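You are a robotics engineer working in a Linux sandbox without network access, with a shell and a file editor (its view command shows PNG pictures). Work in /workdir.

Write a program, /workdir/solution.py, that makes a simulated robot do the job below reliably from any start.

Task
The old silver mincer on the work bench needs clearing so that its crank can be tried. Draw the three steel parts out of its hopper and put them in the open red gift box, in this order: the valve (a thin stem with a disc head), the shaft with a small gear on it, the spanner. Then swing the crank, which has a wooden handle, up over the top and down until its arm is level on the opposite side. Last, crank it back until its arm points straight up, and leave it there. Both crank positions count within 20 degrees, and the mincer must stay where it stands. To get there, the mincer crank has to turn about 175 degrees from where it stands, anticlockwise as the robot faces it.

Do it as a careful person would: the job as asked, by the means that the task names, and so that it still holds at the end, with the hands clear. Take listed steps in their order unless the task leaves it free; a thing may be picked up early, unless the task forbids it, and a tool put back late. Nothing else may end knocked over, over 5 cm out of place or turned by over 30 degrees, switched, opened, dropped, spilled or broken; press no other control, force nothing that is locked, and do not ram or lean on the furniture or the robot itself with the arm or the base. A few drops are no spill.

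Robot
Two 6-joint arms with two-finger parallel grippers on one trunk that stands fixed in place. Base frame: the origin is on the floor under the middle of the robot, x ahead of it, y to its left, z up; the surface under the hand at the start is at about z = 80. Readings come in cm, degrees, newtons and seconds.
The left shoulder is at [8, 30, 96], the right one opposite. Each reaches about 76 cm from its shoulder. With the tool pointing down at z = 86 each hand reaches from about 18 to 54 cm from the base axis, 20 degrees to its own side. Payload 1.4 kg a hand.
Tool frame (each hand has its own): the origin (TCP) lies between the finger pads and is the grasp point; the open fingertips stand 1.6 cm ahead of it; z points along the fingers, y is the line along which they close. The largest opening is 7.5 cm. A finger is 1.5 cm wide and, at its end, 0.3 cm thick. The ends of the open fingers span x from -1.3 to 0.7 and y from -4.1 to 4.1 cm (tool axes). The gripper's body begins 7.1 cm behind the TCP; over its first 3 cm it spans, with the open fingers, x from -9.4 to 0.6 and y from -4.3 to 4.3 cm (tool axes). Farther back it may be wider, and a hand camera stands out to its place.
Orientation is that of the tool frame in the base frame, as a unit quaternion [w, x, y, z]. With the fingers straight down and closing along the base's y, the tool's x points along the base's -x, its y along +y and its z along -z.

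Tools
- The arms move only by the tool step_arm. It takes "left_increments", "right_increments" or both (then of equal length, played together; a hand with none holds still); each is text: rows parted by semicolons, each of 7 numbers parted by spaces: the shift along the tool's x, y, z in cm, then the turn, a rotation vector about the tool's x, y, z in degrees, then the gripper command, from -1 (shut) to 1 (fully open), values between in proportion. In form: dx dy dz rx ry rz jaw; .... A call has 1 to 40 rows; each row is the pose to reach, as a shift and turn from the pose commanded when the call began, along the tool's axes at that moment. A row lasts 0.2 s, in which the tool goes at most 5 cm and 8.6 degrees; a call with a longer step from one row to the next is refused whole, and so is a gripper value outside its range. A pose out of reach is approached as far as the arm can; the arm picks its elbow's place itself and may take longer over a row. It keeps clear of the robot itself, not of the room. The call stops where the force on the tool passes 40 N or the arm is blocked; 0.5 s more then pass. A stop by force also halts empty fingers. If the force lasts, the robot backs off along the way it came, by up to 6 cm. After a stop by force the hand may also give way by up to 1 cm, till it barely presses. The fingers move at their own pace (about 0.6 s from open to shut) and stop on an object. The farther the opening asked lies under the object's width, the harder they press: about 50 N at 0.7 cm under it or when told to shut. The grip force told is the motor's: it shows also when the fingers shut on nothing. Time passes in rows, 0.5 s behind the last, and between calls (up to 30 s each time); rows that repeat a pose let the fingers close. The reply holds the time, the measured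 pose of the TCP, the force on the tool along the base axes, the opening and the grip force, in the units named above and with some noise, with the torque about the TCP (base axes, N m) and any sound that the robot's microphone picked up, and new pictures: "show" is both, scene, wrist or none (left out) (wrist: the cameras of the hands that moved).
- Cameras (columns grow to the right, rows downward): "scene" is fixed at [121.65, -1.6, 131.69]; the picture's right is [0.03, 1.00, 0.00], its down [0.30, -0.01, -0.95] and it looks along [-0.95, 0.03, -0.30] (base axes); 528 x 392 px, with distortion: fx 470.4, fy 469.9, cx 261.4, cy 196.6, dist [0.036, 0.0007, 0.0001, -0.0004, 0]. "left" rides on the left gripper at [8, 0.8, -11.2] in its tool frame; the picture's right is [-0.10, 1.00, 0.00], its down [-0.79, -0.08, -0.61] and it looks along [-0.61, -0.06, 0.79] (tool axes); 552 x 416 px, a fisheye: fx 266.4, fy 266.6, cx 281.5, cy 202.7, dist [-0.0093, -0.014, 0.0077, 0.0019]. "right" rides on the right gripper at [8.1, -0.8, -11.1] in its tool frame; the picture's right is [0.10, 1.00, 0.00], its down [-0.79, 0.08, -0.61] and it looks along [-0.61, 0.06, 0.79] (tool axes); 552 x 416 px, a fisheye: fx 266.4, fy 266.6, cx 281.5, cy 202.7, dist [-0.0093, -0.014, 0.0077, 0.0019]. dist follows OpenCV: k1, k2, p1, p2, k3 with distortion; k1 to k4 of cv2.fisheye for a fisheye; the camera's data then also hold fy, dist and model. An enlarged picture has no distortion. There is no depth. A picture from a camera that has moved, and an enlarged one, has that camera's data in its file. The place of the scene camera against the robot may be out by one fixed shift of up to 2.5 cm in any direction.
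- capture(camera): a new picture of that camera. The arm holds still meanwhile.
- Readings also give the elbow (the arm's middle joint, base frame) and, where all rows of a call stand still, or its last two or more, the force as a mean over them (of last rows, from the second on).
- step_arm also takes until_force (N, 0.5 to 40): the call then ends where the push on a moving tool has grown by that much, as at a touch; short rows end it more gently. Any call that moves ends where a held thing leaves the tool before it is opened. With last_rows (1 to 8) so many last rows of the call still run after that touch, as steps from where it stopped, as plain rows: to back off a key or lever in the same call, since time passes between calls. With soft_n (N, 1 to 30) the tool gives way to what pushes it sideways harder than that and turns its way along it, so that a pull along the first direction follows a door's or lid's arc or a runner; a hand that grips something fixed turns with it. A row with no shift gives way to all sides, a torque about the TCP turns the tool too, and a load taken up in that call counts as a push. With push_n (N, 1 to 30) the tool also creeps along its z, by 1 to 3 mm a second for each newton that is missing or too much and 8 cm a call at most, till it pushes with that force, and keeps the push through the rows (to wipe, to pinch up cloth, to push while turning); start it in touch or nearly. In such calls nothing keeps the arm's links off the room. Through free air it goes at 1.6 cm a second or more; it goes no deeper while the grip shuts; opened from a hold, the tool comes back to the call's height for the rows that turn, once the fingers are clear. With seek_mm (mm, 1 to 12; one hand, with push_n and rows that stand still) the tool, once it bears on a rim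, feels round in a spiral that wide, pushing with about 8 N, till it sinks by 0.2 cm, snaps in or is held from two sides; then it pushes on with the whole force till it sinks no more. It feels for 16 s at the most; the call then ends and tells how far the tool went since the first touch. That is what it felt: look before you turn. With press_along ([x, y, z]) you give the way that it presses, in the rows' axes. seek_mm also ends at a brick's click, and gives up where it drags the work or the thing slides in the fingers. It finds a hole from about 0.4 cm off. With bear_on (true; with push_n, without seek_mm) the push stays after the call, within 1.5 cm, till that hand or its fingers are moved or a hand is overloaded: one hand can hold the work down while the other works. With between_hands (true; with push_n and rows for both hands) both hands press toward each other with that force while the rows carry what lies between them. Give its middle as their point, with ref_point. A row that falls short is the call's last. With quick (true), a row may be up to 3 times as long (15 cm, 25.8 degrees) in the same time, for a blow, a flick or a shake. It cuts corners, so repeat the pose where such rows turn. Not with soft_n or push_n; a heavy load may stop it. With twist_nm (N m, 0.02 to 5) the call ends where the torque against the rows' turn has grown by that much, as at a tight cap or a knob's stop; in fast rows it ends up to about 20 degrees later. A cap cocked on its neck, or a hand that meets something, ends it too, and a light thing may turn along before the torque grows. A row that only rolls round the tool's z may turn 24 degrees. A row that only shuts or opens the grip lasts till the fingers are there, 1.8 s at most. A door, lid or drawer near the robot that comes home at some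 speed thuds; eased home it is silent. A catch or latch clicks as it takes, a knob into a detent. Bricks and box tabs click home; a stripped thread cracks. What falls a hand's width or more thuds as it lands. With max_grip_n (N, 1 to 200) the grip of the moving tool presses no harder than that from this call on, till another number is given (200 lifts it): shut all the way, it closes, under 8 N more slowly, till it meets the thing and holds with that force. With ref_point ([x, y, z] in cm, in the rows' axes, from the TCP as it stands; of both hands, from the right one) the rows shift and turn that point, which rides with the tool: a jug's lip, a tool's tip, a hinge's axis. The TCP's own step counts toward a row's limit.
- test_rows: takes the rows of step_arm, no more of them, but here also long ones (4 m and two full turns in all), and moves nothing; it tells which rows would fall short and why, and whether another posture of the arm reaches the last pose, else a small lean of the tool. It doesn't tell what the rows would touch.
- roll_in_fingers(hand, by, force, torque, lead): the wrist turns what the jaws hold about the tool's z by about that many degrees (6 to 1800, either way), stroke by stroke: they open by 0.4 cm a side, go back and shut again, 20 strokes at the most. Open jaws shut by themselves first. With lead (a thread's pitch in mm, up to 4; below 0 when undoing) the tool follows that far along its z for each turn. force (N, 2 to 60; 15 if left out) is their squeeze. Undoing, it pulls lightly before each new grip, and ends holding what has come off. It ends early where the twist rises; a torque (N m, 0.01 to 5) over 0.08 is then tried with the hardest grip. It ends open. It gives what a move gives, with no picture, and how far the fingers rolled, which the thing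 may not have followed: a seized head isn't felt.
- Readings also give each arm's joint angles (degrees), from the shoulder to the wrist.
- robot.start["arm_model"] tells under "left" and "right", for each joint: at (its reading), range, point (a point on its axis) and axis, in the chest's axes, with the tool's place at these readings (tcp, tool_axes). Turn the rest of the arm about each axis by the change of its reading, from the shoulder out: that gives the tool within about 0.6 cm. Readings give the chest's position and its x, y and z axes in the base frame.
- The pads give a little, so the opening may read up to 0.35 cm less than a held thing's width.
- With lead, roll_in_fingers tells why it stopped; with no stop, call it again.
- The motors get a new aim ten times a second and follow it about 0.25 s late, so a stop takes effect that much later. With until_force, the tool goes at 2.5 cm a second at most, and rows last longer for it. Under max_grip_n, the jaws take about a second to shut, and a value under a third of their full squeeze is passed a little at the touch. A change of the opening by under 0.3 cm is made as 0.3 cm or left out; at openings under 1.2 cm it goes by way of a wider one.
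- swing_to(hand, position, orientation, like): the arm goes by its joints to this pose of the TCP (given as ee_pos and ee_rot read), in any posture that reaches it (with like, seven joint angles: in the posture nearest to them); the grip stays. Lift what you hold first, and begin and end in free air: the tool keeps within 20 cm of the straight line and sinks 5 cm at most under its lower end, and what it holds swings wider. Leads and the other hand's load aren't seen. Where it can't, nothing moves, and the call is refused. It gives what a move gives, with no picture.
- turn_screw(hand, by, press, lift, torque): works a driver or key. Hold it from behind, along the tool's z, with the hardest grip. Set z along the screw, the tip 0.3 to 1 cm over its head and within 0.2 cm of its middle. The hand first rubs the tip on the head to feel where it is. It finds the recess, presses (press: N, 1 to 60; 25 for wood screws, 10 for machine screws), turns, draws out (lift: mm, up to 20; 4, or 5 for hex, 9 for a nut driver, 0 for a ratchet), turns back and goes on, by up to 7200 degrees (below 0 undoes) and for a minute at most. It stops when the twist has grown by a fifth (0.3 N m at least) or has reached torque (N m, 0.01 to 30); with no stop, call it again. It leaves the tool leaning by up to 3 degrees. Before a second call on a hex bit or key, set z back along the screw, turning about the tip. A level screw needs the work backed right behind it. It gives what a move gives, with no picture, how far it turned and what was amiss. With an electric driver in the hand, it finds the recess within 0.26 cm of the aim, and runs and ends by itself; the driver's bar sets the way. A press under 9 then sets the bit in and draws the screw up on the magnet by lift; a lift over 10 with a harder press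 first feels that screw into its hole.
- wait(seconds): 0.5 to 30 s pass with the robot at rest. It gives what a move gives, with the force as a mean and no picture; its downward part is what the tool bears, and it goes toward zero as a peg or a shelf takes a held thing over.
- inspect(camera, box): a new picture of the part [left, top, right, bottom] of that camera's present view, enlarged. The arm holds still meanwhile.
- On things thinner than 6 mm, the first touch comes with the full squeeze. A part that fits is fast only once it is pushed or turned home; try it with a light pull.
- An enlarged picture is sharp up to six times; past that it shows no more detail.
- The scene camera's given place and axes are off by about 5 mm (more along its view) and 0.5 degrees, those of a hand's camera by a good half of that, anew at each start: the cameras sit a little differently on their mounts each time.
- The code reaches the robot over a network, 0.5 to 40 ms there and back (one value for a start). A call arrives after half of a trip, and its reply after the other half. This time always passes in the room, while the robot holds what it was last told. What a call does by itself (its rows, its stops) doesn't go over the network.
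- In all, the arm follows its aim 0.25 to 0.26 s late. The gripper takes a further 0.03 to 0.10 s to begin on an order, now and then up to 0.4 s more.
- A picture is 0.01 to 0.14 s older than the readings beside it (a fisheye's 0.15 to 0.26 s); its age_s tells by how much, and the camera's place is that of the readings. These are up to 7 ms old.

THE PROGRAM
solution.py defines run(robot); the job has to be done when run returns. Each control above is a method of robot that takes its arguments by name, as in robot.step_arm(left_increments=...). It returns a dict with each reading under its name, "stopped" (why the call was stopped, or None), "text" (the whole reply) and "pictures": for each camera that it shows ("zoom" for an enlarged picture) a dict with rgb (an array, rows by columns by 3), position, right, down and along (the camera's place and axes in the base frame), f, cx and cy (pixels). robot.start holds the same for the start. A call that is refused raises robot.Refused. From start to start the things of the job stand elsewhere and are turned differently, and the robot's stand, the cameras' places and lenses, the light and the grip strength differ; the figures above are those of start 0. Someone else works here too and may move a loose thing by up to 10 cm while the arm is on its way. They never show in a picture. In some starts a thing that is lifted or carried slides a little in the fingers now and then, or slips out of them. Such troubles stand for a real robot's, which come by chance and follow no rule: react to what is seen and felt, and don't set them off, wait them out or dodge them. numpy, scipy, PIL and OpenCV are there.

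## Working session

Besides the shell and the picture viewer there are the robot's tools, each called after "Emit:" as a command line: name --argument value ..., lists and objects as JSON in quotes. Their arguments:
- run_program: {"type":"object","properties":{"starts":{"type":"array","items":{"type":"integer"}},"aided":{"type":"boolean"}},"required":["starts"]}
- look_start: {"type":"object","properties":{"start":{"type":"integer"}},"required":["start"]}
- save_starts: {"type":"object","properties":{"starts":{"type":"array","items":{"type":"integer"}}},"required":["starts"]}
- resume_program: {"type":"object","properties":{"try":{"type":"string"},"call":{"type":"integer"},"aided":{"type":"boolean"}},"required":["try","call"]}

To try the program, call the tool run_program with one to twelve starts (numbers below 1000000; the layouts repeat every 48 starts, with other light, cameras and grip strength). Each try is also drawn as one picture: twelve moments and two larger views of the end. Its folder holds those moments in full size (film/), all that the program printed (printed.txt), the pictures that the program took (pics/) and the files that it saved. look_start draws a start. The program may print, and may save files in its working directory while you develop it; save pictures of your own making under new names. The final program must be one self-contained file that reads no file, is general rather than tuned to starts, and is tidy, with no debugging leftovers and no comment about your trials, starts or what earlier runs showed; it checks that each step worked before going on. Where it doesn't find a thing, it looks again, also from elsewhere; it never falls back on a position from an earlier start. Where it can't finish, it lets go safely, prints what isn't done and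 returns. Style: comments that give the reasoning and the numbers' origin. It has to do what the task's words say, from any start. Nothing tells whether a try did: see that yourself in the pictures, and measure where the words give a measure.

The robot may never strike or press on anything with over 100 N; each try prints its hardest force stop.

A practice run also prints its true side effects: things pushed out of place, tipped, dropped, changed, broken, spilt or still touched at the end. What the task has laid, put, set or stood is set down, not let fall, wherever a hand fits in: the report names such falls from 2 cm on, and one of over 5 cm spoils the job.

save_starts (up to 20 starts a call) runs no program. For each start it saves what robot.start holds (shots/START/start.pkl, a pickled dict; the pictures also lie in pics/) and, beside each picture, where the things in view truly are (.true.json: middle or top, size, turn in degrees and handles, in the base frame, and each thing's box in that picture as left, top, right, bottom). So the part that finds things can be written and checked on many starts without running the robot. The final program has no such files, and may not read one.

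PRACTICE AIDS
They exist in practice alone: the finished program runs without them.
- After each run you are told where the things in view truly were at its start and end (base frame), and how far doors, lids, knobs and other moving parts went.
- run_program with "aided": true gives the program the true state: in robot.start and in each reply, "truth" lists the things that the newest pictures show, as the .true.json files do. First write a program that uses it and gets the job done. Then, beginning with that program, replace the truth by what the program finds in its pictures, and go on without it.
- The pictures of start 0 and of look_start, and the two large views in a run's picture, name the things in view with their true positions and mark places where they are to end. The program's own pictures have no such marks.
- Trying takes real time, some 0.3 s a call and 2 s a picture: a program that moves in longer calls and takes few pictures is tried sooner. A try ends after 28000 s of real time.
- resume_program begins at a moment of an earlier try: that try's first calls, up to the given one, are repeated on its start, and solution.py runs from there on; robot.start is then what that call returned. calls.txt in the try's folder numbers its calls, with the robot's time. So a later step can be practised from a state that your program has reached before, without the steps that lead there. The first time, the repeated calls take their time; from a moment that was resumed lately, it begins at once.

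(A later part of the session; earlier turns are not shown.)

```bash
cd /workdir; cat src/c_things.py src/d_arms.py
```

```text
# -------------------------------------------------------------------- things
# All sizes were measured in enlarged pictures of the things, to about 0.5 mm.

BENCH = 80.0  # height of the bench's top


class Part:
    """A steel part. Its z runs from its middle to the head that stands out of the hopper, its x away
    from the robot through the spanner's flat side."""

    def __init__(self, name, pieces, middle, lean, socket, head, waist, tail_width, rests):
        self.name, self.shape = name, Shape(pieces)
        # The sockets stand in a row that is turned 25 degrees to the mincer, and lean along that row.
        self.seat = pose(middle, rot(Z, -25) @ rot(X, -lean))
        self.bare = [np.maximum(piece, [-np.inf, -np.inf, socket]) for piece in pieces]  # above the socket's mouth
        self.head_at, self.head_width = head  # where the left hand holds it, and how wide it is there
        self.waist_at, self.waist_width = waist  # the same for the right hand
        self.tail_width = tail_width
        self.rests = rests  # the ways it can lie on something level: its middle's height, its slope and its roll
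        self.rests_at = rests[0][0]

    def lying_width(self, T, at):
        """Its width as seen from above when it lies at T, where a finger covers it about a place on its z."""
        points = self.shape.wire(0.5)
        return np.ptp(apply(T, points[np.abs(points[:, 2] - at) < 1.5]) @ unit(np.cross(Z, T[:3, 2])))


def spanner_pieces():
    jaw = [(3.33, 0.6), (3.33, 1.17), (4.2, 1.12), (4.9, 0.82), (4.9, 0.6)]
    handle, neck = [(-4.9, 0.44), (1.54, 0.44)], [(1.54, 0.44), (2.69, 1.12), (3.33, 1.17)]
    mirrored = [[(z, -y) for z, y in outline] for outline in (handle, neck, jaw)]
    return [plate(outline, 0.4) for outline in (handle + mirrored[0], neck + mirrored[1], jaw, mirrored[2])]


# The spanner stands close before the valve's stem, so the valve is taken by the rim of its disc: the pads
# begin 0.6 cm below the grasp point, which leaves 0.55 cm both to the rim and to the spanner's jaw.
VALVE = Part("valve", [lathe([(-5.4, 0.27), (3.7, 0.27)]), lathe([(3.7, 0.27), (4.4, 0.45)]),
                       lathe([(4.4, 0.45), (4.87, 0.79)]), lathe([(4.87, 0.79), (5.1, 1.7), (5.4, 1.7)], 20)],
             middle=(8.1, 0.2, 7.1), lean=27, socket=-2.9,
             head=(5.05, 3.4), waist=(0.0, 0.54), tail_width=0.54, rests=[(1.0, 7.8, 0)])
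SHAFT = Part("shaft", [lathe([(-5.65, 0.42), (-1.65, 0.42)]), lathe([(-1.65, 0.6), (1.3, 0.6)]),
                       lathe([(-0.71, 1.18), (1.03, 1.18)], 16), lathe([(1.3, 0.36), (4.56, 0.36)]),
                       lathe([(4.56, 0.44), (5.65, 0.44)])],
             middle=(4.6, -3.3, 7.3), lean=-14.6, socket=-2.9,
             head=(3.4, 0.8), waist=(-0.3, 2.36), tail_width=0.84, rests=[(1.15, 0, 0)])
SPANNER = Part("spanner", spanner_pieces(),
               middle=(6.85, 0.15, 6.8), lean=9, socket=-2.3,
               head=(3.3, 2.34), waist=(-0.7, 0.4), tail_width=0.4, rests=[(0.2, 0, 0), (0.88, 5, 90)])  # flat, on edge
PARTS = [VALVE, SHAFT, SPANNER]

# The mincer's frame lies at the crank's pivot, with x along the crank's axis, away from the robot.
PIVOT_HEIGHT = 10.7
HOPPER_TOP = np.array([6.0, -1.0, 6.0])  # the middle of the hopper's mouth and of the parts in it
ALONG_X = pose(R=rot(Y, 90))

# The hopper's oval, slightly tilted mouth, and its throat at the barrel: each a frame and two half axes.
MOUTH = pose([5.84, -0.42, 4.71], rot(Y, -4.1) @ rot(X, -1.6) @ rot(Z, -28.6)), (3.7, 4.81)
THROAT = pose([5.74, -0.54, 1.0], rot(Z, -28.6)), (2.94, 3.9)


def in_oval(oval, angles, inset, shares=1):
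    """Points at these angles, at shares of the way out to an oval that is drawn in by inset."""
    frame, (a, b) = oval
    return apply(frame, (shares * np.array([(a - inset) * np.cos(angles), (b - inset) * np.sin(angles), 0 * angles])).T)


def hopper_pieces():
    """The hopper's wall in 24 staves."""
    angles = np.linspace(0, 2 * np.pi, 25)
    rings = np.stack([in_oval(oval, angles, wall) for oval in (MOUTH, THROAT) for wall in (0, 0.3)], 1)
    return [rings[i:i + 2].reshape(-1, 3) for i in range(24)]


BODY = hopper_pieces() + placed(ALONG_X, [lathe(profile, 16) for profile in (
    [(-0.72, 1.39), (0.47, 1.39)], [(0.5, 1.06), (1.45, 1.06)],  # hub and neck
    [(1.45, 1.68), (2.2, 2.32), (3.5, 2.89), (10.5, 2.9)], [(10.55, 3.41), (13.15, 3.41)])])  # barrel and ring
# The four-legged foot and the strands at the outlet are only kept clear of, so rough hulls will do.
FOOT = [lathe([(-PIVOT_HEIGHT, 5.5), (-2.5, 2)]) + 6.3 * X, block((13, -3.5, -PIVOT_HEIGHT), (20.5, 3.5, 3))]

# The crank's angle counts from level on the robot's right, up over the top (90) to level on its left (180).
CRANK_RADIUS = 17.28
CRANK_AT_REST = 5.7
HANDLE_TIP = -9.17
HANDLE_WIDTH = 2.34
CRANK_MIDDLE = np.array([-3.0, -12, 0])
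CRANK = placed(pose([0, -CRANK_RADIUS, 0]) @ ALONG_X, [
    lathe([(HANDLE_TIP, 0.7), (-8, 1.09), (-6.5, 1.17), (-5, 1.17), (-3, 1.01), (-1.42, 0.81)], 16),
    lathe([(-1.42, 1.14), (-0.64, 1.14)], 16)]) + [
    np.vstack([block((-0.29, 0, -1.03), (0.11, 0, 1.03)),
               block((-1.17, -CRANK_RADIUS, -0.49), (-0.77, -CRANK_RADIUS, 0.49))])]


def crank_turn(angle):
    return pose(R=rot(X, -angle))


# The gift box's frame lies on the bench under its middle.
BOX_HALF, BOX_WALL, BOX_HEIGHT, BOX_FLOOR = 6.55, 0.25, 9.7, 0.7
BOX = Shape([block((BOX_HALF - BOX_WALL, -BOX_HALF, 0), (BOX_HALF, BOX_HALF, BOX_HEIGHT)) @ rot(Z, turn).T
             for turn in (0, 90, 180, 270)])

# A finger is a wedge with one flat side at x = 0.58; its sections are (z, x of the slanting side, thickness).
FINGER = [(1.4, -0.53, 0.27), (0.5, -1.34, 0.37), (-1.5, -2.95, 0.76), (-4.2, -5.2, 1.9),
          (-4.8, -9.4, 2.7), (-6.3, -9.4, 2.7)]
PALM = [block((-9.4, -4.3, -9), (0.6, 4.3, -6.3)), lathe([(-17, 3), (-9, 3)], 8) - 4.41 * X]
CAMERA = [block((-1.5, -1.3, -12.8), (8, 1.3, -11.8)), block((7.2, -2, -14.1), (10.6, 2, -10.7))]


def finger_pieces(opening, sections=FINGER, margin=0.0):
    rings = [block((x - margin, opening / 2 - margin, z + margin), (0.58 + margin, opening / 2 + t + margin, z))
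             for z, x, t in sections]
    return [np.vstack(pair) * [1, side, 1] for side in (1, -1) for pair in zip(rings, rings[1:])]


def fingertips(opening, held=(), length=5.0):
    """The last cm of the fingers, whose outline is plain, with the pieces that they hold."""
    return Shape([*finger_pieces(opening), *held], cut=FINGER[0][0] - length)


# ---------------------------------------------------------------------- arms
# Links and limits are those of robot.start["arm_model"], the limits drawn in by 2 degrees.

UPPER_ARM, FOREARM, WRIST = 26.39, 25.23, 7.4
WRIST_TO_TCP = np.array([4.41, 0, 16.62])
ZEROS = np.array([0, 90, 13.76, 76.29, 0, 0])  # the joints' readings with the arm stretched out level
LOWEST, HIGHEST = np.array([-148, -88, 2, -88, -88, -118]), np.array([148, 118, 175, 88, 88, 118])
STIFFNESS = np.array([80, 80, 80, 10, 10, 10])  # N m a radian: the force readings against the joints' lag


class Trouble(Exception):
    """A step has gone wrong, or can't be done as things stand."""


def solve_joints(base, T):
    """Joint angles for one or many tool poses, and by how many cm the arm could stretch farther."""
    R = T[..., :3, :3]
    wrist = T[..., :3, 3] - R @ WRIST_TO_TCP - base
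    heading = np.arctan2(wrist[..., 1], wrist[..., 0])
    ahead = np.stack([np.cos(heading), np.sin(heading), 0 * heading], -1)
    x_side, y_side, z_side = ((R[..., k] * np.cross(Z, ahead)).sum(-1) for k in range(3))
    tilt = np.arctan2((R[..., 2] * ahead).sum(-1), -R[..., 2, 2])
    out = np.hypot(wrist[..., 0], wrist[..., 1]) - 2 - WRIST * np.sin(tilt)
    up = wrist[..., 2] + WRIST * np.cos(tilt)
    span = np.hypot(out, up)
    bend = np.arccos(((span ** 2 - UPPER_ARM ** 2 - FOREARM ** 2) / (2 * UPPER_ARM * FOREARM)).clip(-1, 1))
    rise = np.arctan2(up, out) + np.arctan2(FOREARM * np.sin(bend), UPPER_ARM + FOREARM * np.cos(bend))
    angles = [heading, -rise, bend, rise - bend - tilt, np.arcsin(z_side.clip(-1, 1)), np.arctan2(x_side, y_side)]
    return np.degrees(np.stack(angles, -1)) + ZEROS, UPPER_ARM + FOREARM - span


def joint_places(base, joints):
    """Where the elbow and the wrist's two joints are."""
    heading, drop, bend, nod = (joints - ZEROS)[:4]
    slopes = np.radians(np.cumsum([drop, bend, nod + 90]))
    links = np.stack([np.cos(slopes), 0 * slopes, -np.sin(slopes)], 1) * [[UPPER_ARM], [FOREARM], [WRIST]]
    return base + (2 * X + np.cumsum(links, 0)) @ rot(Z, heading).T


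def tool_pose(base, joints):
    heading, drop, bend, nod, side, roll = joints - ZEROS
    R = rot(Z, heading) @ rot(Y, drop + bend + nod) @ rot(X, side) @ pointing(0, 0, roll)
    return pose(joint_places(base, joints)[2] + R @ WRIST_TO_TCP, R)


class Belief:
    """A Kalman filter over everything that the pictures tell about, in named groups of numbers.

    The hands lie up to 2 cm and 6 degrees from their readings. One constant offset for each joint explains
    that to about 0.2 cm and 0.7 degrees; the rest, the play, holds only near one posture. Every sight of a
    known shape tells something about both."""

    PLAY = 0.5  # degrees in each joint

    def __init__(self):
        sizes = {"left": 6, "right": 6, "left play": 6, "right play": 6,  # joint offsets
                 "mincer": 4, "box": 4,  # x, y, z, heading
                 "crank": 1, "part": 6}  # its angle; shift and turn of the part in hand or about to be taken
        ends = np.cumsum(list(sizes.values()))
        self.slots = {name: slice(end - size, end) for (name, size), end in zip(sizes.items(), ends)}
        self.state, self.covariance = np.zeros(ends[-1]), np.zeros((ends[-1], ends[-1]))
        for side in ("left", "right"):
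            self.reset(side, 0, [0.7, 2.2, 2.5, 3, 1.8, 3])
            self.reset(side + " play", 0, self.PLAY)

    def __getitem__(self, name):
        return self.state[self.slots[name]]

    def scale(self, name, factor):
        slot = self.slots[name]
        self.state[slot] *= factor
        self.covariance[slot] *= factor
        self.covariance[:, slot] *= factor

    def loosen(self, name, deviations):
        slot = self.slots[name]
        self.covariance[slot, slot] += np.diag(np.square(deviations) * np.ones(len(self[name])))

    def reset(self, name, values, deviations):
        self.scale(name, 0)
        self.state[self.slots[name]] = values
        self.loosen(name, deviations)

    def travel(self, side, degrees):
        """What was learnt about an arm's play fades over some 40 degrees of its joints' travel."""
        kept = np.exp(-degrees / 40)
        self.scale(side + " play", kept)
        self.loosen(side + " play", self.PLAY * np.sqrt(1 - kept ** 2))

    def standing(self, name):
        return pose(self[name][:3], rot(Z, self[name][3]))

    def stand(self, name, T, height, shift, turn):
        self.reset(name, [*T[:2, 3], height, turn_of(T[:3, :3])[2]], [shift, shift, 0.2, turn])

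    def effect(self, place, centre):
        """How each number of the state nudges the pose that the function place gives."""
        before, columns = place(), []
        for i in range(len(self.state)):
            self.state[i] += 0.01
            columns.append(nudge_between(before, place(), centre) / 0.01)
            self.state[i] -= 0.01
        return np.array(columns).T

    def learn(self, J, doubt, match):
        gain = self.covariance @ J.T @ inv(doubt)
        self.state += gain @ match.d
        self.covariance -= gain @ (doubt - match.covariance) @ gain.T


class Arm:
    """One arm, steered in true poses: its readings corrected by the belief."""

    def __init__(self, robot, side, belief):
        self.robot, self.side, self.belief = robot, side, belief
        self.base = np.array([6, 30 if side == "left" else -30, 96])
        # The place of rest lies before the crank's sweep, and outside the other arm's room.
        self.rest = pose([36, 30 if side == "left" else -42, 108], pointing(-10, 45))
        self.reply = self.reading = self.joints = self.width = None
        self.note(robot.start)
        self.opening, self.laden = 7.5, False
        self.aim = self.joints  # the joint angles last commanded
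        self.way = np.zeros(6)  # the direction in which each joint last turned
        self.sag = np.zeros(6)  # how far each joint gives under the load
        self.lens = View(robot.start["pictures"][side], inv(self.reading))  # the camera in the tool's frame
        self.mount = np.eye(4)
        self.calibrate_camera(robot.start["pictures"][side])

    def note(self, reply):
        w, x, y, z = reply[self.side + "_ee_rot"]
        self.reading = pose(reply[self.side + "_ee_pos"], Rotation.from_quat([x, y, z, w]).as_matrix())
        self.reply, self.joints = reply, solve_joints(self.base, self.reading)[0]
        self.width = reply[self.side + "_width"]

    @property
    def offsets(self):
        return self.belief[self.side] + self.belief[self.side + " play"]

    @property
    def pose(self):
        return tool_pose(self.base, self.joints + self.offsets)

    def slack(self, T):
        """How well poses are in reach, in cm of stretch or 8 degrees to a joint's limit; below 0 they aren't."""
        joints, spare = solve_joints(self.base, np.asarray(T))
        joints = joints - self.offsets
        return np.minimum(spare, np.minimum(joints - LOWEST, HIGHEST - joints).min(-1) / 8)

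    @staticmethod
    def friction(joints):
        """By how many degrees each joint stops short of its aim; the shoulder's grows with its load."""
        drop, bend = np.radians(joints - ZEROS)[1:3]
        out = UPPER_ARM * np.cos(drop) + FOREARM * np.cos(drop + bend)
        return np.array([0.17, max(0.3, 0.019 * out), 0.55, 0.5, 0.33, 0.25])

    def send(self, aims, **options):
        """Commands joint angles row by row. Tells whether all rows were in reach."""
        before, poses, aims = self.joints, [tool_pose(self.base, self.aim)], np.array(aims)
        aims[:, 2] = np.maximum(aims[:, 2], ZEROS[2] + 3)  # the elbow never goes through its straight place
        for aim in aims:
            poses += line(poses[-1], tool_pose(self.base, aim), 4.8, 8.3)  # a row may go 5 cm and 8.6 degrees
        for first in range(0, len(poses) - 1, 40):
            rows = [inv(poses[first]) @ T for T in poses[first + 1:first + 41]]
            text = ";".join(" ".join("%.4f" % value for value in (*T[:3, 3], *turn_of(T[:3, :3]),
                                                                  self.opening / 3.75 - 1)) for T in rows)
            self.note(self.robot.step_arm(**{self.side + "_increments": text}, **options))
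            stopped, short = self.reply["stopped"], "out of reach" in self.reply["text"]
            if stopped or short:
                break
        self.belief.travel(self.side, norm(self.joints - before))
        self.aim = aims[-1]
        if stopped or short:  # the next rows count from where the arm is; a row that fell short keeps its lead
            self.aim, self.way = self.joints + (0 if stopped else (self.aim - self.joints).clip(-3, 3)), np.zeros(6)
        if stopped:
            self.note(self.robot.wait(seconds=1))  # fingers that have lost their part need time to shut
        if self.laden and self.width < 0.1:
            self.laden = False
            raise Trouble("the part has slipped out of the %s hand" % self.side)
        if stopped:
            raise Trouble(stopped)
        return not short

    def follow(self, path):
        """Goes through true poses, each joint led by its friction and sag so that it ends where it should."""
        at = start = self.joints
        lead, aims = self.aim - at, []
        for goal in solve_joints(self.base, np.array(path))[0] - self.offsets:
            turning, far = np.abs(goal - at) > 0.1, np.abs(goal - start) > 2
            way = np.where(turning, np.sign(goal - at), self.way)
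            # A joint that goes on a little the same way keeps the lead that it has just proved to need.
            # One that turns back a little gets less than its friction, as falling short is easier to mend.
            fresh = self.sag + way * self.friction(goal) * np.where(far, 1, 0.7)
            lead = np.where(far | (way != self.way), fresh, lead)
            at, self.way = np.where(turning, goal, at), way
            aims.append(at + lead)
        if not self.send(aims):
            return
        given = self.aim - self.joints - self.way * self.friction(self.joints)
        if norm(self.joints - start) > 10:  # no load here gives 2 degrees: more than that is a miscounted aim
            self.aim = self.aim - given + given.clip(-2, 2)
        self.sag += np.where(self.way * (self.joints - start) > 0.3, 0.5 * (given.clip(-2, 2) - self.sag), 0)

    def pull(self, path, force):
        """Goes through true poses, each joint led so that a hand that is held back pulls with a force along them.
        A plain move pulls askew then, as the arm is twice as stiff sideways as upward, and the wrist nods."""
        goals = solve_joints(self.base, np.array(path))[0] - self.offsets
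        along = unit(path[-1][:3, 3] - path[0][:3, 3])
        levers = np.array([tool_pose(self.base, self.joints + self.offsets + turn)[:3, 3] for turn in np.eye(6)])
        torques = force * np.degrees(levers - self.pose[:3, 3]) @ along / 100
        self.way = np.sign(goals[-1] - goals[0])
        self.send(goals + self.sag + self.way * self.friction(self.joints) + np.degrees(torques / STIFFNESS))

    def way_between(self, start, goal, step):
        """The straight way; where that leaves the reach, the joints' own way, which doesn't."""
        path = line(start, goal, step)
        if self.slack(path).min() > 0:
            return path
        ends = solve_joints(self.base, np.array([start, goal]))[0]
        return [tool_pose(self.base, joints) for joints in np.linspace(*ends, len(path) + 1)[1:]]

    def move(self, goal, step=3.0, within=np.inf):
        """Goes straight to goal, step cm a row, and corrects itself until it is within so many cm."""
        if self.slack(goal) < -0.7:
            raise Trouble("a pose is out of the %s arm's reach" % self.side)
        self.follow(self.way_between(self.pose, goal, step))
        for _ in range(5):
            if norm(self.pose[:3, 3] - goal[:3, 3]) > within:
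                self.follow([goal])

    def grip(self, opening, **options):
        self.opening, self.laden = min(opening, 7.5), False
        self.send([self.aim], **options)

    def shut_on(self, width, force=200):
        """Shuts the fingers. Tells whether they stand at a thing's width; the pads give by up to 0.35 cm."""
        self.grip(0, max_grip_n=force)
        return max(width - 0.6, 0.1) < self.width < width + 0.25

    def way_back(self, T, goal=None):
        """The way from a pose among the things to the place of rest, or to a goal: first back along the fingers."""
        clear = next((backed(T, by) for by in (12, 8, 4) if self.slack(backed(T, by)) > 0.3), T)
        return line(T, clear, 1.5) + self.way_between(clear, self.rest if goal is None else goal, 3)

    def withdraw(self):
        """Lets go of anything but a carried part, and takes the hand to its place of rest."""
        if not self.laden:
            self.grip(self.width + 2)  # no wider while things may stand close by
        if norm(self.pose[:3, 3] - self.rest[:3, 3]) > 3:
            self.follow(self.way_back(self.pose))
        if not self.laden:
            self.grip(7.5)

    def calibrate_camera(self, picture):
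        """The camera sits some 3 mm and 0.3 degrees from its given place; the fingertips show where."""
        view = View(picture, inv(self.reading))
        match = fit(view, fingertips(self.width, length=3.4), np.eye(4), view.eye, spread(0.28, 0.3, view.eye))
        if match.quality > 0.3:
            self.mount = inv(match.pose)

    def look(self, points=None, margin=1.5):
        """A new picture, enlarged to the given points with a margin in cm."""
        if points is None:
            picture = self.robot.capture(camera=self.side)["pictures"][self.side]
        else:
            local = apply(inv(self.pose @ self.mount), points)
            pixels = self.lens.project(local)
            rim = margin * self.lens.focal[0] / norm(local.mean(0) - self.lens.eye)
            size = np.array(self.lens.rgb.shape[1::-1])
            low = (pixels.min(0) - rim).clip(0, size - 60)
            high = (pixels.max(0) + rim).clip(low + 60, size)
            picture = self.robot.inspect(camera=self.side, box=[int(v) for v in (*low, *high)])["pictures"]["zoom"]
        return View(picture, self.pose @ self.mount @ inv(self.reading))

    def screen(self):
        """The hand, as it hides things from a camera."""
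        return Shape(finger_pieces(self.width, margin=0.12) + PALM), self.pose

    def sight(self, view, shape, place, centre, screens=(), good=0.3, faults=(0.08, 0.5), **options):
        """Looks in this hand's view for a shape near the pose that the function place gives, and learns from
        it. Tells whether it was found. centre is a point in the shape's frame, about the middle of what shows."""
        view.pose = self.pose @ self.mount @ self.lens.pose
        centre = apply(place(), centre)
        J = self.belief.effect(place, centre) - self.belief.effect(lambda: self.pose, centre)
        doubt = J @ self.belief.covariance @ J.T + spread(*faults, centre)
        match = fit(view, shape, place(), centre, doubt, [self.screen(), *screens], **options)
        if match.quality < good or match.count < 40:
            return False
        self.belief.learn(J, doubt, match)
        return True
```

```bash
cd /workdir; cat src/e_plan.py
```

```text
# ------------------------------------------------------------------ planning

LEFT_AXES = np.array([[0, 0, 1], [0, 1, 0], [-1, 0, 0]], float)  # fingers along a part's x, camera toward its tail
LEAD = 26  # tilted by so much, the hand's lopsided body stands squarely over its fingers and fits into the box


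def left_hold(part, dip=0):
    """The left tool's pose in the part's frame. Fingers that dip by some degrees take the part lower down,
    and yet pass as high over the spanner's jaw, which stands 1.6 cm before the valve."""
    return pose([0, 0, part.head_at - 1.6 * np.radians(dip)], LEFT_AXES @ rot(Y, dip))


def right_hold(at, lead):
    """The right tool's pose in a part's frame: a quarter turn round it from the left's, clear of that hand,
    and with the part's head lead degrees ahead."""
    return pose([0, 0, at], rot(Z, 90) @ LEFT_AXES @ rot(Y, -lead))


def corner_gap(a, b):
    """Signed distance from the quarter plane where a and b are both below zero."""
    return np.hypot(np.maximum(a, 0), np.maximum(b, 0)) + np.minimum(np.maximum(a, b), 0)


def rod_gap(points, a, b, radius):
    """Distance of points from a round rod that goes from a to b."""
    along = ((points - a) @ (b - a) / ((b - a) @ (b - a))).clip(0, 1)
    return norm(points - a - along[..., None] * (b - a), axis=-1) - radius


def mincer_rods(mincer, angle):
    """The mincer, roughly, as rods: handle, arm, barrel, and hopper with its parts and feet."""
    end = apply(crank_turn(angle), [0, -CRANK_RADIUS, 0])
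    rods = [(end + (HANDLE_TIP + 0.8) * X, end - X, 1.2), (end - X, 0 * X, 1.1), (2 * X, 11 * X, 3.5),
            ([6, 0, -8], [7, 0, 9], 5.5)]
    return [(apply(mincer, a), apply(mincer, b), radius) for a, b, radius in rods]


def tool_poses(settings):
    """Poses from rows of x, y, z, heading, tilt, and a lean about the level line of that heading."""
    T = np.tile(np.eye(4), (len(settings), 1, 1))
    T[:, :3, :3] = Rotation.from_euler("ZXY", settings[:, [3, 5, 4]] * [1, 1, -1], degrees=True).as_matrix()
    T[:, :3, :3] = T[:, :3, :3] @ pointing(0, 0)
    T[:, :3, 3] = settings[:, :3]
    return T


def climb(merit, start, scatter, rounds, draws=120):
    """Random search: each round draws settings like the best fifth of the last. Gives the best and its merit."""
    rng = np.random.default_rng(0)
    best, covariance = start, np.diag(np.square(scatter))
    for _ in range(rounds):
        tries = np.vstack([best, rng.multivariate_normal(best, covariance, draws)])
        merits = merit(tries)
        steps = tries[np.argsort(-merits)[:draws // 5]] - best
        best, covariance = best + steps[0], 0.4 * covariance + 0.6 * steps.T @ steps / len(steps)
    return best, merits.max()


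class Laying:
    """The search for a way to lay a part, held at a given pose in the tool, on the box's floor.

    A part is only 1.3 cm shorter than the box is wide, the crank may stand over the box, and a far box can
    only be reached with the hand tilted toward its near wall. So the poses with the most room are searched,
    as settings for tool_poses in the box's frame."""

    def __init__(self, arm, part, held, opening, box, laid, rods):
        self.arm, self.part, self.held, self.box = arm, part, held, box
        inner = np.vstack([apply(held, part.shape.wire(1.0)), Shape(finger_pieces(opening) + PALM).wire(1.0)])
        outer = Shape(CAMERA).wire(1.0)  # the camera stays outside the box, the rest inside its walls
        self.points = np.float32(np.vstack([inner, outer]))
        self.outward = np.float32(np.r_[-np.ones(len(inner)), np.ones(len(outer))])
        rods = [(np.float32(apply(inv(box), a)), np.float32(apply(inv(box), b)), radius) for a, b, radius in rods]
        self.rods = [rod for rod in rods if rod_gap(10 * Z, *rod) < 25]
        self.laid = [apply(T, [-5 * Z, 5 * Z]) for T in laid]
        self.bearing = bearing(apply(inv(box), arm.base), 0 * Z)

    def survey(self, settings):
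        """The room to all sides and to the end of the arm's reach, and the height of the lowest point.
        That reach counts in full, as a nearly straight arm follows its aim poorly."""
        T = tool_poses(settings)
        moved = self.points @ np.float32(T[:, :3, :3].transpose(0, 2, 1)) + np.float32(T[:, None, :3, 3])
        beyond = np.abs(moved[..., :2]).max(-1) - BOX_HALF + BOX_WALL / 2
        gaps = [corner_gap(self.outward * beyond - BOX_WALL / 2, moved[..., 2] - BOX_HEIGHT).min(1)]
        gaps += [rod_gap(moved, *rod).min(1) - 0.2 for rod in self.rods]  # the crank's place is less sure
        return np.min(gaps + [self.arm.slack(self.box @ T)], axis=0), moved[..., 2].min(1)

    def lowered(self, settings):
        """The settings with z counted from where the hand or the part comes within 0.2 cm of the floor."""
        lowest = (tool_poses(settings)[:, 2, :3] @ self.points.T).min(1)
        return np.c_[settings[:, :2], BOX_FLOOR + 0.2 - lowest + np.abs(settings[:, 2]), settings[:, 3:]]

    def merit(self, settings):
        """Room beyond 1 cm is worth little. Next come a fall of under 2 cm, and fingertips that don't come down
        on the parts laid before."""
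        settings = self.lowered(settings)
        room = self.survey(settings)[0]
        fall = (tool_poses(settings) @ self.held)[:, 2, 3] - BOX_FLOOR - self.part.rests_at
        twist = np.abs(settings[:, 3] - self.bearing) + np.abs(settings[:, 5])
        merit = np.minimum(room, 1 + 0.1 * (room - 1)) - 0.002 * twist
        merit -= 0.05 * fall + 0.1 * np.maximum(fall - 1.5, 0) + 3 * np.maximum(fall - 4, 0)
        return merit + sum(0.1 * np.minimum(rod_gap(settings[:, :3], a, b, 0) - 2.5, 0) for a, b in self.laid)

    def way_up(self, end):
        """The way out of the box and past the crank, 1.5 cm a step, and the least room on it.
        A dozen ways are followed at once, since the roomiest at first may end under the handle."""
        rng = np.random.default_rng(0)
        scatter = np.array([0.45, 0.45, 0, 3, 3, 3])
        ways, least, costs = end[None, None], self.survey(end[None])[0], np.zeros(1)
        while self.survey(ways[0, -1:])[1][0] < BOX_HEIGHT + 5.5:  # the handle ends 4 cm over the rim
            parents = np.arange(240) % len(ways)
            changes = rng.standard_normal((240, 6)).clip(-2, 2) * np.linspace(0, 1.5, 240)[:, None] * (scatter > 0)
            steps = changes * scatter + [0, 0, 1.5, 0, 0, 0]
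            halfway, room = (self.survey(ways[parents, -1] + share * steps)[0] for share in (0.5, 1))
            least = np.min([least[parents], halfway, room], axis=0)
            costs = costs[parents] + 0.015 * (changes ** 2).sum(1) - 0.2 * np.minimum(room, 2)
            kept = np.argsort(costs - 3 * np.minimum(least, 1))[:12]
            ways = np.concatenate([ways[parents], (ways[parents, -1] + steps)[:, None]], 1)[kept]
            least, costs = least[kept], costs[kept]
        return ways[0], least[0]

    def best(self):
        """Settings from the box's floor up to over it, and their merit; None where there is no way."""
        ends = []
        for heading in self.bearing + np.arange(-75, 76, 25):
            start = np.r_[-(pointing(heading, LEAD) @ self.held[:3, 3])[:2], 0, heading, LEAD, 0]
            ends.append(climb(self.merit, start, [1.5, 1.5, 0.5, 10, 8, 12], 14))
        found, worth = None, -np.inf
        for settings, merit in sorted(ends, key=lambda end: -end[1]):
            end = self.lowered(settings[None])
            room = self.survey(end)[0][0]
            if room > 0.3 and merit > worth + 0.05:
                way, least = self.way_up(end[0])
                merit -= min(room, 1) - min(least, 1)
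                if least > 0.3 and merit > worth:
                    found, worth = way, merit
        return found, worth


def room_for(arm, poses, points, obstacles):
    """The least room that some points of the tool, and the forearm, have at these poses; below zero where
    they don't fit or the arm doesn't reach."""
    poses = np.array(poses)
    places = np.array([joint_places(arm.base, joints) for joints in solve_joints(arm.base, poses)[0]])
    links = np.vstack([np.linspace(places[:, k], places[:, k + 1], 8).reshape(-1, 3) for k in (0, 1)])
    moved = points @ poses[:, :3, :3].transpose(0, 2, 1) + poses[:, None, :3, 3]
    behind_fingers = moved[:, points[:, 2] < -5]  # only the fingers and the part may touch the bench
    return min(obstacles.distance(moved).min(), obstacles.distance(links).min() - 3.5,  # the links' half thickness
               behind_fingers[..., 2].min() - BENCH, 2 * arm.slack(poses).min())


def low_way(start, end):
    """The straight way between two tool poses on the bench, 1 cm over it."""
    return [shifted(T, Z) for T in (start, *line(start, end, 2))]


def roomiest(arm, poses, merits, points, obstacles, start=None):
    """Of many tool poses, the one whose merit and room add up to most; None where none has room. The room counts
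    on the way back, and on the low way from a start if one is given."""
    best, worth = None, -np.inf
    reached = np.flatnonzero((arm.slack(poses) > 0.2) & np.isfinite(merits))
    for i in reached[np.argsort(-merits[reached])]:
        room = room_for(arm, [poses[i]], points, obstacles) if merits[i] + 1 > worth else 0  # it counts up to 1 cm
        if room > 0.2:
            way = arm.way_back(poses[i]) + ([] if start is None else low_way(start, poses[i])[1:])
            room = min(room, room_for(arm, way, points, obstacles), 1)
            if room > 0.2 and merits[i] + room > worth:
                best, worth = poses[i], merits[i] + room
    return best


def hand_points(width, more):
    """Points on the hand, with the fingers both at a thing's width and so many cm wider."""
    fingers = Shape(finger_pieces(width) + finger_pieces(width + more))
    return np.vstack([fingers.wire(0.8), Shape(PALM + CAMERA).wire(1.5)])


def laden_points(arm, part, held):
    """Points on a hand and on the part that it holds, with the fingers also as they are to let go of it."""
    return np.vstack([apply(held, part.shape.wire(1.0)), hand_points(arm.width, 1.2)])


def hopper_grasp(arms, part, T, obstacles):
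    """The first arm that can take a part by its head where it leans in the hopper at T, and its tool's pose."""
    turns = np.array(list(product(range(0, 360, 15), range(-75, 76, 15))))
    poses = np.array([T @ pose(R=rot(Z, spin)) @ left_hold(part) @ pose(R=rot(Y, lead)) for spin, lead in turns])
    askew = np.abs((turns[:, 0] + 45) % 90 - 45) * (part is SPANNER)  # the fingers would twist it by so much
    for arm in arms:
        grasp = roomiest(arm, poses, -0.01 * (np.abs(turns[:, 1]) + askew), hand_points(part.head_width, 2.5),
                         obstacles)
        if grasp is not None:
            return arm, grasp
    raise Trouble("the %s leans where no hand can take it" % part.name)


def way_out(arm, part, T, obstacles):
    """The direction, between its axis and straight up, in which a part that leans in the hopper is best lifted."""
    def room(way):
        steps = np.arange(2, 12)[:, None] * way
        moved = apply(T, part.shape.wire(1.0)) + steps[:, None]
        return min(obstacles.distance(moved).min(), arm.slack(shifted(arm.pose, 5 * way)), 0.5) + 0.2 * way[2]

    return max((unit(T[:3, 2] + up * Z) for up in (0, 0.4, 1, 2, 6)), key=room)


def bench_pose(arm, T, width, more, obstacles):
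    """A tool pose that takes a part of some width at T on the bench, with the fingers so much more open; or None.

    The fingertips come down to the bench. The hand is best tilted along the part as it has to be in the box;
    it may lean sideways only as far as the higher finger still reaches below the part's middle."""
    middle, heading = T[:3, 3], bearing(0 * Z, T[:3, 2])
    settings = np.array([[*middle, heading + turn, tilt, lean] for turn, tilt, lean
                         in product((0, 180), range(-16, 45, 6), range(-32, 33, 4))])
    poses = tool_poses(settings)
    opened, shut = (np.array([finger_pieces(opening, FINGER[:2])[k] @ poses[:, 2, :3].T for k in (0, 1)]).min(1)
                    for opening in (width + more, width))  # each finger's lowest point
    rise = BENCH - middle[2] - opened.min(0)
    poses[:, :3, 3] += poses[:, :3, 2] * (rise / poses[:, 2, 2])[:, None]
    below = -(shut.max(0) + rise)
    merits = 2 * np.minimum(below, 0.4) - 0.015 * np.abs(settings[:, 4] - LEAD) - 0.01 * np.abs(settings[:, 5])
    return roomiest(arm, poses, np.where(below > 0, merits, -np.inf), hand_points(width, more), obstacles)


def bench_grasp(arms, part, T, obstacles):
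    """The plainest way to take a part that lies on the bench at T. Under the crank or beside the box, a hand may
    only get at an end of the part, or come at it askew, so that the closing fingers turn it. Gives the arm, its
    tool's pose and opening, the part's pose in the shut fingers, and whether it is the first arm's plain grasp."""
    for skew, arm, at in product((0, 20, -20, 40, -40), arms, (part.waist_at, -4.5, 4.5)):
        spot = pose(apply(T, at * Z), rot(Z, skew) @ T[:3, :3])
        turned, width = spot @ pose(-at * Z), part.lying_width(T, at)
        more = 2 + 3 * np.tan(np.radians(abs(skew)))  # a pad reaches 1.5 cm along the part from the grasp point
        if not skew or obstacles.distance(apply(turned, part.shape.wire(1.0))).min() > 0:
            grasp = bench_pose(arm, spot, width, more, obstacles)
            if grasp is not None:
                return arm, grasp, width + more, inv(grasp) @ turned, (skew, arm, at) == (0, arms[0], part.waist_at)
    raise Trouble("the %s lies where no hand can take it" % part.name)


def bench_place(arm, part, held, mincer, taker, obstacles, start=None):
    """A tool pose that lays a held part on the free bench before the mincer, in the taker's reach; or None.
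    The part's ends stay on the bench, whose edge is 18 cm before the pivot, and best away from the handle."""
    spots = apply(mincer, list(product((-12, -9), range(-32, 21, 4), [0])))
    settings = np.array([[x, y, BENCH, bearing(taker.base, (x, y)) + turn, tilt, 0] for (x, y, _), turn, tilt
                         in product(spots, (30, 0, -30, -60), range(-16, 45, 6))])
    poses, points = tool_poses(settings), laden_points(arm, part, held)
    poses[:, 2, 3] += 0.1 - (poses[:, 2, :3] @ points.T).min(1)
    poses[:, :2, 3] -= (poses[:, :3, :3] @ held[:3, 3])[:, :2]
    fall = (poses @ held)[:, 2, 3] - BENCH - part.rests_at
    aside = np.abs(settings[:, 1] - mincer[1, 3] + CRANK_RADIUS)
    settings[:, 2], settings[:, 4] = BENCH + 1.5, LEAD
    merits = 0.5 * np.minimum(taker.slack(tool_poses(settings)), 2) - fall + 0.05 * np.minimum(aside, 9)
    return roomiest(arm, poses, merits, points, obstacles, start)
```

```bash
cd /workdir; cat src/f_scene.py
```

```text
# ------------------------------------------------------------------- looking

# In the mincer's frame: where the hands look at it from, 6 cm or more before the handle's sweep.
LEFT_POST = pose([-16, 12, 14], pointing(-30, 52))
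RIGHT_POST = pose([-16, -14, 16], pointing(30, 52))


def redness(view):
    """The pixels of the gift box's paper; the bench's orange wood has more green than that."""
    red, rest = view.rgb[..., 0].astype(float), view.rgb[..., 1:].max(2).astype(float)
    return (red - rest > 0.55 * red) & (red > 45)


def box_agreement(view, red, boxes, screens):
    """For each pose of the box, the pixels of its outer walls that are red, less those that aren't and less the
    red ones in its opening, which tells it from shut red things; and the red share of its walls."""
    across, up = np.meshgrid(np.linspace(-5.6, 5.6, 7), np.linspace(1, 8.7, 5))
    wall = np.stack([BOX_HALF + 0 * up, across, up], -1).reshape(-1, 3)
    opening = np.stack([across, 1.4 * (up - 4.85), BOX_HEIGHT + 0 * up], -1).reshape(-1, 3)
    turns = [rot(Z, turn) for turn in (0, 90, 180, 270)]
    points = np.vstack([wall @ R.T for R in turns] + [opening])
    normals = np.repeat([R @ X for R in turns] + [Z], len(wall), axis=0)
    is_wall = normals[:, 2] == 0
    points = points @ boxes[:, :3, :3].transpose(0, 2, 1) + boxes[:, None, :3, 3]
    sight = view.eye - points
    area = np.maximum(((normals @ boxes[:, :3, :3].transpose(0, 2, 1)) * sight).sum(2), 0) / norm(sight, axis=2) ** 3
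    pixels = view.project(points)
    area *= view.read(view.open_pixels(screens), pixels)
    seen_red = area * view.read(red, pixels)
    good, whole = seen_red[:, is_wall].sum(1), area[:, is_wall].sum(1)
    return good - 0.7 * (whole - good) - seen_red[:, ~is_wall].sum(1), good / (whole + 1e-9)


def loose_poses(middles, axes, away):
    """A part's poses from its middles and axes, with its x about along away."""
    sides = unit(np.cross(axes, away))
    T = np.tile(np.eye(4), (len(middles), 1, 1))
    T[:, :3] = np.stack([np.cross(sides, axes), sides, axes, middles], -1)
    return T


def lying_poses(part, half, rng):
    """Random poses of a part that lies on a level square, half cm to each side of the origin."""
    count, poses = 400 * half ** 2, []
    for height, slope, roll in part.rests:
        middles = np.c_[rng.uniform(-half, half, (count, 2)), np.full(count, height)]
        axes = unit(unit(rng.normal(size=(count, 3)) * [1, 1, 0]) + np.tan(np.radians(slope)) * Z)
        poses.append(loose_poses(middles, axes, -Z) @ pose(R=rot(Z, roll)))
    return np.vstack(poses)


def leaning_poses(part, eye, rng, count=60000):
    """Random poses, in the mincer's frame, of a part that has fallen back into the hopper: its tail beside or
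    on the sockets, its shank through the mouth and in half of them against the rim."""
    angles, shares = rng.uniform(0, 2 * np.pi, (2, count)), np.sqrt(rng.uniform(0, 1, (2, count)))
    tails = in_oval(THROAT, angles[0], 0.3, shares[0]) + rng.uniform(-0.7, 3, (count, 1)) * Z
    axes = unit(in_oval(MOUTH, angles[1], 0.6, np.minimum(1.4 * shares[1], 1)) - tails)
    roll = rng.normal(size=(count, 3)) * (part is SPANNER)  # the other parts look alike from all sides
    return loose_poses(tails - part.shape.corners[:, 2].min() * axes, axes, unit(tails - eye) + 0.7 * roll)


class Scene:
    """Where the things are believed to be, and the ways to look for them."""

    def __init__(self, robot):
        self.belief, self.rng = Belief(), np.random.default_rng(0)
        self.left, self.right = (Arm(robot, side, self.belief) for side in ("left", "right"))
        self.belief.reset("crank", CRANK_AT_REST, 1)
        self.seats = {part: part.seat for part in PARTS}  # the parts in the hopper, in the mincer's frame
        self.laid = {}  # the parts in the box, in its frame
        self.part = self.anchor = self.nominal = None
        self.ends_seen = []  # the directions in which the right camera has seen the tracked part's nearer end

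    def mincer(self):
        return self.belief.standing("mincer")

    def box(self):
        return self.belief.standing("box")

    def angle(self):
        return self.belief["crank"][0]

    def crank(self):
        return self.mincer() @ crank_turn(self.angle())

    def track(self, part, anchor, nominal, shift, turn):
        """Follows a part from now on, at the pose nominal in the frame that the function anchor gives.
        It may be shifted and turned from there by so much along and about that frame's axes."""
        self.part, self.anchor, self.nominal, self.ends_seen = part, anchor, nominal, []
        self.belief.reset("part", 0, [*shift, *turn])

    def track_loose(self, part, T, shift=(1, 1, 0.1), turn=(1, 1, 5)):
        self.track(part, lambda: pose(T[:3, 3]), pose(R=T[:3, :3]), shift, turn)

    def part_pose(self):
        shift, turn = np.split(self.belief["part"], 2)
        return self.anchor() @ pose(shift, rot(turn, norm(turn))) @ self.nominal

    def mincer_pieces(self, crank=True, without=None):
        """The mincer with the parts that are in it, in its own frame."""
        parts = [piece for part, seat in self.seats.items() if part is not without for piece in placed(seat, part.bare)]
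        return BODY + parts + (placed(crank_turn(self.angle()), CRANK) if crank else [])

    def mincer_screen(self, **choice):
        return Shape(self.mincer_pieces(**choice) + FOOT), self.mincer()

    def obstacles(self, without=None):
        mincer = self.mincer_pieces(without=without) + FOOT
        return Shape(placed(self.mincer(), mincer) + [apply(self.box(), BOX.corners)])

    # The mincer and its crank

    def see_mincer(self, arm, view, crank=False, **options):
        """Without the crank as a rule, which may have turned. The body mirrors the bench, so its outline is faint."""
        return arm.sight(view, Shape(self.mincer_pieces(crank)), self.mincer, HOPPER_TOP, good=0.2, **options)

    def check_mincer(self):
        """Tells whether the mincer is about where it was."""
        arm = self.left
        arm.move(self.mincer() @ LEFT_POST)
        self.belief.loosen("mincer", [0.5, 0.5, 0, 2])
        view = arm.look(apply(self.mincer(), np.vstack(self.mincer_pieces(crank=False))), 4)
        return self.see_mincer(arm, view, draws=8000)

    def find_mincer(self):
        """Searches all of the bench that both arms reach, from one place after another."""
        arm, shape = self.left, Shape(self.mincer_pieces())
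        for position, heading in (([40, 17, 110], -20), ([40, 4, 112], -12), ([41, 28, 110], -35)):
            arm.move(pose(position, pointing(heading, 43)))
            view = arm.look()
            guess = pose([60, 5, BENCH + PIVOT_HEIGHT])  # only the middle of the search, which goes some 25 cm around
            centre = apply(guess, HOPPER_TOP)
            doubt = spread([7, 7, 0.3], [0.1, 0.1, 4], centre) + spread(0.7, 3, centre, arm.pose[:3, 3])
            match = fit(view, shape, guess, centre, doubt, [arm.screen()], draws=40000, finalists=16)
            if match.quality > 0.2:
                self.belief.stand("mincer", match.pose, BENCH + PIVOT_HEIGHT, 3, 4)
                if self.see_mincer(arm, view, crank=True, draws=12000) and self.check_mincer():
                    # The hands rest over the bench from now on; its edge is some 18 cm before the crank's pivot.
                    self.left.rest[0, 3] = self.right.rest[0, 3] = self.mincer()[0, 3] - 14
                    return
        raise Trouble("the mincer isn't found")

    def see_crank(self, arm, view):
        return arm.sight(view, Shape(CRANK), self.crank, CRANK_MIDDLE, [self.mincer_screen(crank=False)], good=0.25)

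    def find_crank(self, arm):
        """Only friction holds the crank, and a jolt lets it sink. So it is looked for near its last angle,
        and failing that at all angles that the bench leaves it."""
        view, shape, screens = arm.look(), Shape(CRANK), [arm.screen(), self.mincer_screen(crank=False)]

        def score(angle):
            T = self.mincer() @ crank_turn(angle)
            centre = apply(T, CRANK_MIDDLE)
            doubt = spread(0.4, 1, centre) + spread(0, [4, 0, 0], centre, T[:3, 3], T[:3, :3])
            return fit(view, shape, T, centre, doubt, screens, draws=600, finalists=2).score

        last = self.angle()
        for angles in (last + np.arange(-24, 25, 8), np.arange(-30, 211, 8)):
            self.belief.reset("crank", max(angles, key=score), 5)
            if self.see_crank(arm, view):
                return
        self.belief.reset("crank", last, 5)
        raise Trouble("the crank isn't found")

    # The gift box

    def see_box(self, view):
        return self.right.sight(view, BOX, self.box, 6 * Z, [self.mincer_screen()], good=0.4)

    def check_box(self):
        """Someone may have moved the box. Tells whether it is about where it was."""
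        arm = self.right
        self.belief.loosen("box", [1.2, 1.2, 0, 5])
        view = arm.look()
        if not self.see_box(view):
            return False
        if norm(apply(self.crank(), [-5, -CRANK_RADIUS, 0]) - apply(self.box(), BOX_HEIGHT * Z)) < 16:
            self.belief.loosen("crank", 1)  # the hand has to pass close by the handle
            self.see_crank(arm, view)
        return True

    def search_box(self):
        """Tries the box at all places near something red that is in the right arm's reach."""
        arm = self.right
        view = arm.look()
        red = redness(view)
        spots = view.on_level(np.argwhere(red)[:, ::-1], BENCH + BOX_HEIGHT / 2)
        spots = spots[norm(spots - arm.base, axis=1) < 85, :2]
        spots, counts = np.unique((spots / 3).round() * 3, axis=0, return_counts=True)
        grid = np.array([spot for spot in product(np.arange(20, 90, 1.5), np.arange(-80, 30, 1.5))
                         if (norm(spots[counts > 10] - spot, axis=1) < 8).any()])
        if not len(grid):
            return False
        boxes = np.array([pose([x, y, BENCH], R) for R in [rot(Z, turn) for turn in range(0, 90, 10)] for x, y in grid])
        agreement, share = box_agreement(view, red, boxes, [arm.screen(), self.mincer_screen()])
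        self.belief.stand("box", boxes[agreement.argmax()], BENCH, 2, 6)
        return share[agreement.argmax()] > 0.55 and self.see_box(view)

    def find_box(self):
        for position, heading in (([40, -30, 108], 0), ([42, -16, 110], -10), ([40, -42, 108], 15)):
            self.right.move(pose(position, pointing(heading, 34)))
            if self.search_box():
                return
        raise Trouble("the gift box isn't found")

    # The part that is tracked

    def see_seated(self, arm):
        """Looks at the hopper and then at the part in it. A part that is missed there has to be searched for."""
        part = self.part
        around = [apply(each.seat, np.vstack(each.bare)) for each in PARTS] + [HOPPER_TOP + [[0, 5, -3], [0, -5, -3]]]
        view = arm.look(apply(self.mincer(), np.vstack(around + [apply(self.seats[part], part.head_at * Z)])))
        if not self.see_mincer(arm, view):
            raise Trouble("the mincer isn't where it was")
        if not arm.sight(view, Shape(part.bare), self.part_pose, part.head_at * Z,
                         [self.mincer_screen(without=part)], draws=1000, finalists=4):
            del self.seats[part]
            raise Trouble("the %s isn't where it was in the hopper" % part.name)

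    def close_up(self, arm):
        return arm.look(apply(self.part_pose(), self.part.shape.corners), 2.5)

    def see_loose(self, arm, **options):
        screens = [self.mincer_screen(), (BOX, self.box())]
        return arm.sight(self.close_up(arm), self.part.shape, self.part_pose, 0 * Z, screens, **options)

    def see_held(self, arm, other):
        """Looks at the part between the hands. The other hand's fingertips show where that hand truly is."""
        view = arm.look(np.vstack([apply(self.part_pose(), self.part.shape.corners), other.pose[:3, 3]]), 2.5)
        if other.laden:  # the long edges of the fingers alone could be matched anywhere along them
            whole = fingertips(other.width, placed(inv(other.pose) @ self.part_pose(), self.part.shape.pieces))
            arm.sight(view, whole, lambda: other.pose, 0 * Z, faults=(0.3, 1.5))
        arm.sight(view, fingertips(other.width), lambda: other.pose, 0 * Z, [(self.part.shape, self.part_pose())])
        return arm.sight(view, self.part.shape, self.part_pose, 0 * Z, [other.screen()])

    def seems_slid(self):
        """Whether the right camera sees the nearer end of the part in its hand away from its place. It sees the
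        part nearly end on, which is too little to measure it by. So the left camera has to settle each alarm,
        and the same sight raises no second one."""
        arm, view, T = self.right, self.close_up(self.right), self.part_pose()
        doubt = spread([0.6, 0.1, 0.3], [1.5, 8, 1.5], arm.pose[:3, 3], axes=arm.pose[:3, :3])
        match = fit(view, self.part.shape, T, arm.pose[:3, 3], doubt, [arm.screen()])
        due, seen = (unit(min(apply(inv(view.pose) @ each, [5 * Z, -5 * Z]), key=norm)) for each in (T, match.pose))
        off = min(norm(seen - end) for end in [due, *self.ends_seen])
        self.ends_seen.append(seen)
        return off > 0.055  # 0.5 cm at the end's distance of 9 cm

    # A part that has fallen

    def over_box(self, T):
        return np.abs((inv(self.box()) @ T)[:2, 3]).max() < BOX_HALF

    def search_part(self, arm, part, poses, shift, turn):
        """Looks for a part at many poses, from which it may be shifted and turned by so much, and checks the best
        fit, either way round, in a picture of its own. The part is tracked there if it is found."""
        def best_fit(view, guesses, **options):
            return max((fit(view, part.shape, T, T[:3, 3], spread(shift, turn, T[:3, 3]), screens, **options)
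                        for T in guesses), key=Match.distinctness)

        screens = [arm.screen(), (Shape(self.mincer_pieces()), self.mincer()), (BOX, self.box())]
        view = arm.look(poses[::20, :3, 3], 5)
        T = best_fit(view, likeliest(view, part.shape, poses, screens), draws=600, finalists=3).pose
        best = best_fit(arm.look(apply(T, part.shape.corners), 2.5), [T, pose(T[:3, 3], rot(Z, 180) @ T[:3, :3])])
        # A part in plain view reaches 0.14 to 0.4, other things 0.1, and another part in the box 0.14.
        if best.distinctness() < (0.16 if self.over_box(best.pose) else 0.12):
            return False
        self.track_loose(part, best.pose, shift, turn)
        if self.over_box(best.pose):
            self.laid[part] = inv(self.box()) @ best.pose
        return True

    def search_level(self, arm, part, frame, half):
        """Looks for a part that lies within a square, half cm to each side of a frame's origin."""
        return self.search_part(arm, part, frame @ lying_poses(part, half, self.rng), (0.8, 0.8, 0.1), (1.5, 1.5, 5))

    def search_floor(self, part):
        """Looks for a part in the box, from where the right hand stands over it."""
        return self.search_level(self.right, part, shifted(self.box(), (BOX_FLOOR + 0.3) * Z), 5)

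    def search_box_for(self, part):
        arm, middle = self.right, apply(self.box(), 18 * Z)  # the hand passes 3 cm over the crank there
        for tilt in range(15, 50, 5):
            over = pose(middle, pointing(bearing(arm.base, middle), tilt))
            if arm.slack(over) > 0.3:
                arm.follow(arm.way_back(over)[::-1] + [over])
                found = self.search_floor(part)
                arm.withdraw()
                return found
        return False

    def search_bench(self, arm, spot, part):
        """Looks at the bench about a spot, as steeply as the arm can from above the parts in the hopper.
        Each tilt has the distance that puts the spot 20 degrees off the camera's axis, clear of the fingers."""
        heading = bearing(arm.base, spot)
        for tilt, distance in ((10, 10), (20, 16), (30, 24), (38, 33)):
            above = pose(spot + 28 * Z - distance * rot(Z, heading) @ X, pointing(heading, tilt))
            if arm.slack(above) > 0.3:
                arm.move(above)
                found = self.search_level(arm, part, pose(spot), 12)
                arm.move(arm.rest)
                return found
        return False

    def search_hopper(self, part):
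        """Looks for a part that stands in the hopper at any lean, its tail among the sockets. One view can't
        tell that lean, so a hand that finds it has the other look too. The part gets a new seat."""
        posts = {self.left: LEFT_POST, self.right: RIGHT_POST}
        for first, second in permutations(posts):
            first.move(self.mincer() @ posts[first])
            poses = self.mincer() @ leaning_poses(part, apply(posts[first], first.lens.eye), self.rng)
            found = self.search_part(first, part, poses, (1, 1, 1), (8, 8, 8)) and self.see_loose(first)
            if found:
                second.move(self.mincer() @ posts[second])
                found = self.see_loose(second)
                second.move(second.rest)
            first.move(first.rest)
            if found:
                self.seats[part] = inv(self.mincer()) @ self.part_pose()
                return True
        return False

    def find_part(self, part):
        """Searches the hopper, the box and the bench for a part, beginning near where it was last known to be."""
        last = self.part_pose()
        places = [(norm(apply(self.mincer(), HOPPER_TOP)[:2] - last[:2, 3]), self.search_hopper),
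                  (0 if self.over_box(last) else 30, self.search_box_for)]
        for x, y in product(self.mincer()[0, 3] + np.array([-7, 11]), range(-48, 43, 18)):  # from the bench's edge on
            spot = np.array([x, y, BENCH])
            for rank, arm in enumerate(sorted((self.left, self.right), key=lambda arm: norm(spot - arm.base))):
                places.append((norm(spot[:2] - last[:2, 3]) + 10 * rank, partial(self.search_bench, arm, spot)))
        if any(search(part) for _, search in sorted(places, key=lambda place: place[0])):
            return
        self.track_loose(part, last)  # rather than anything that was taken for it meanwhile
        if not self.over_box(last):
            raise Trouble("the %s isn't found" % part.name)
        # It fell over the opening and lies nowhere else, so the near wall or the other parts hide it.
        self.laid[part] = inv(self.box()) @ last
```

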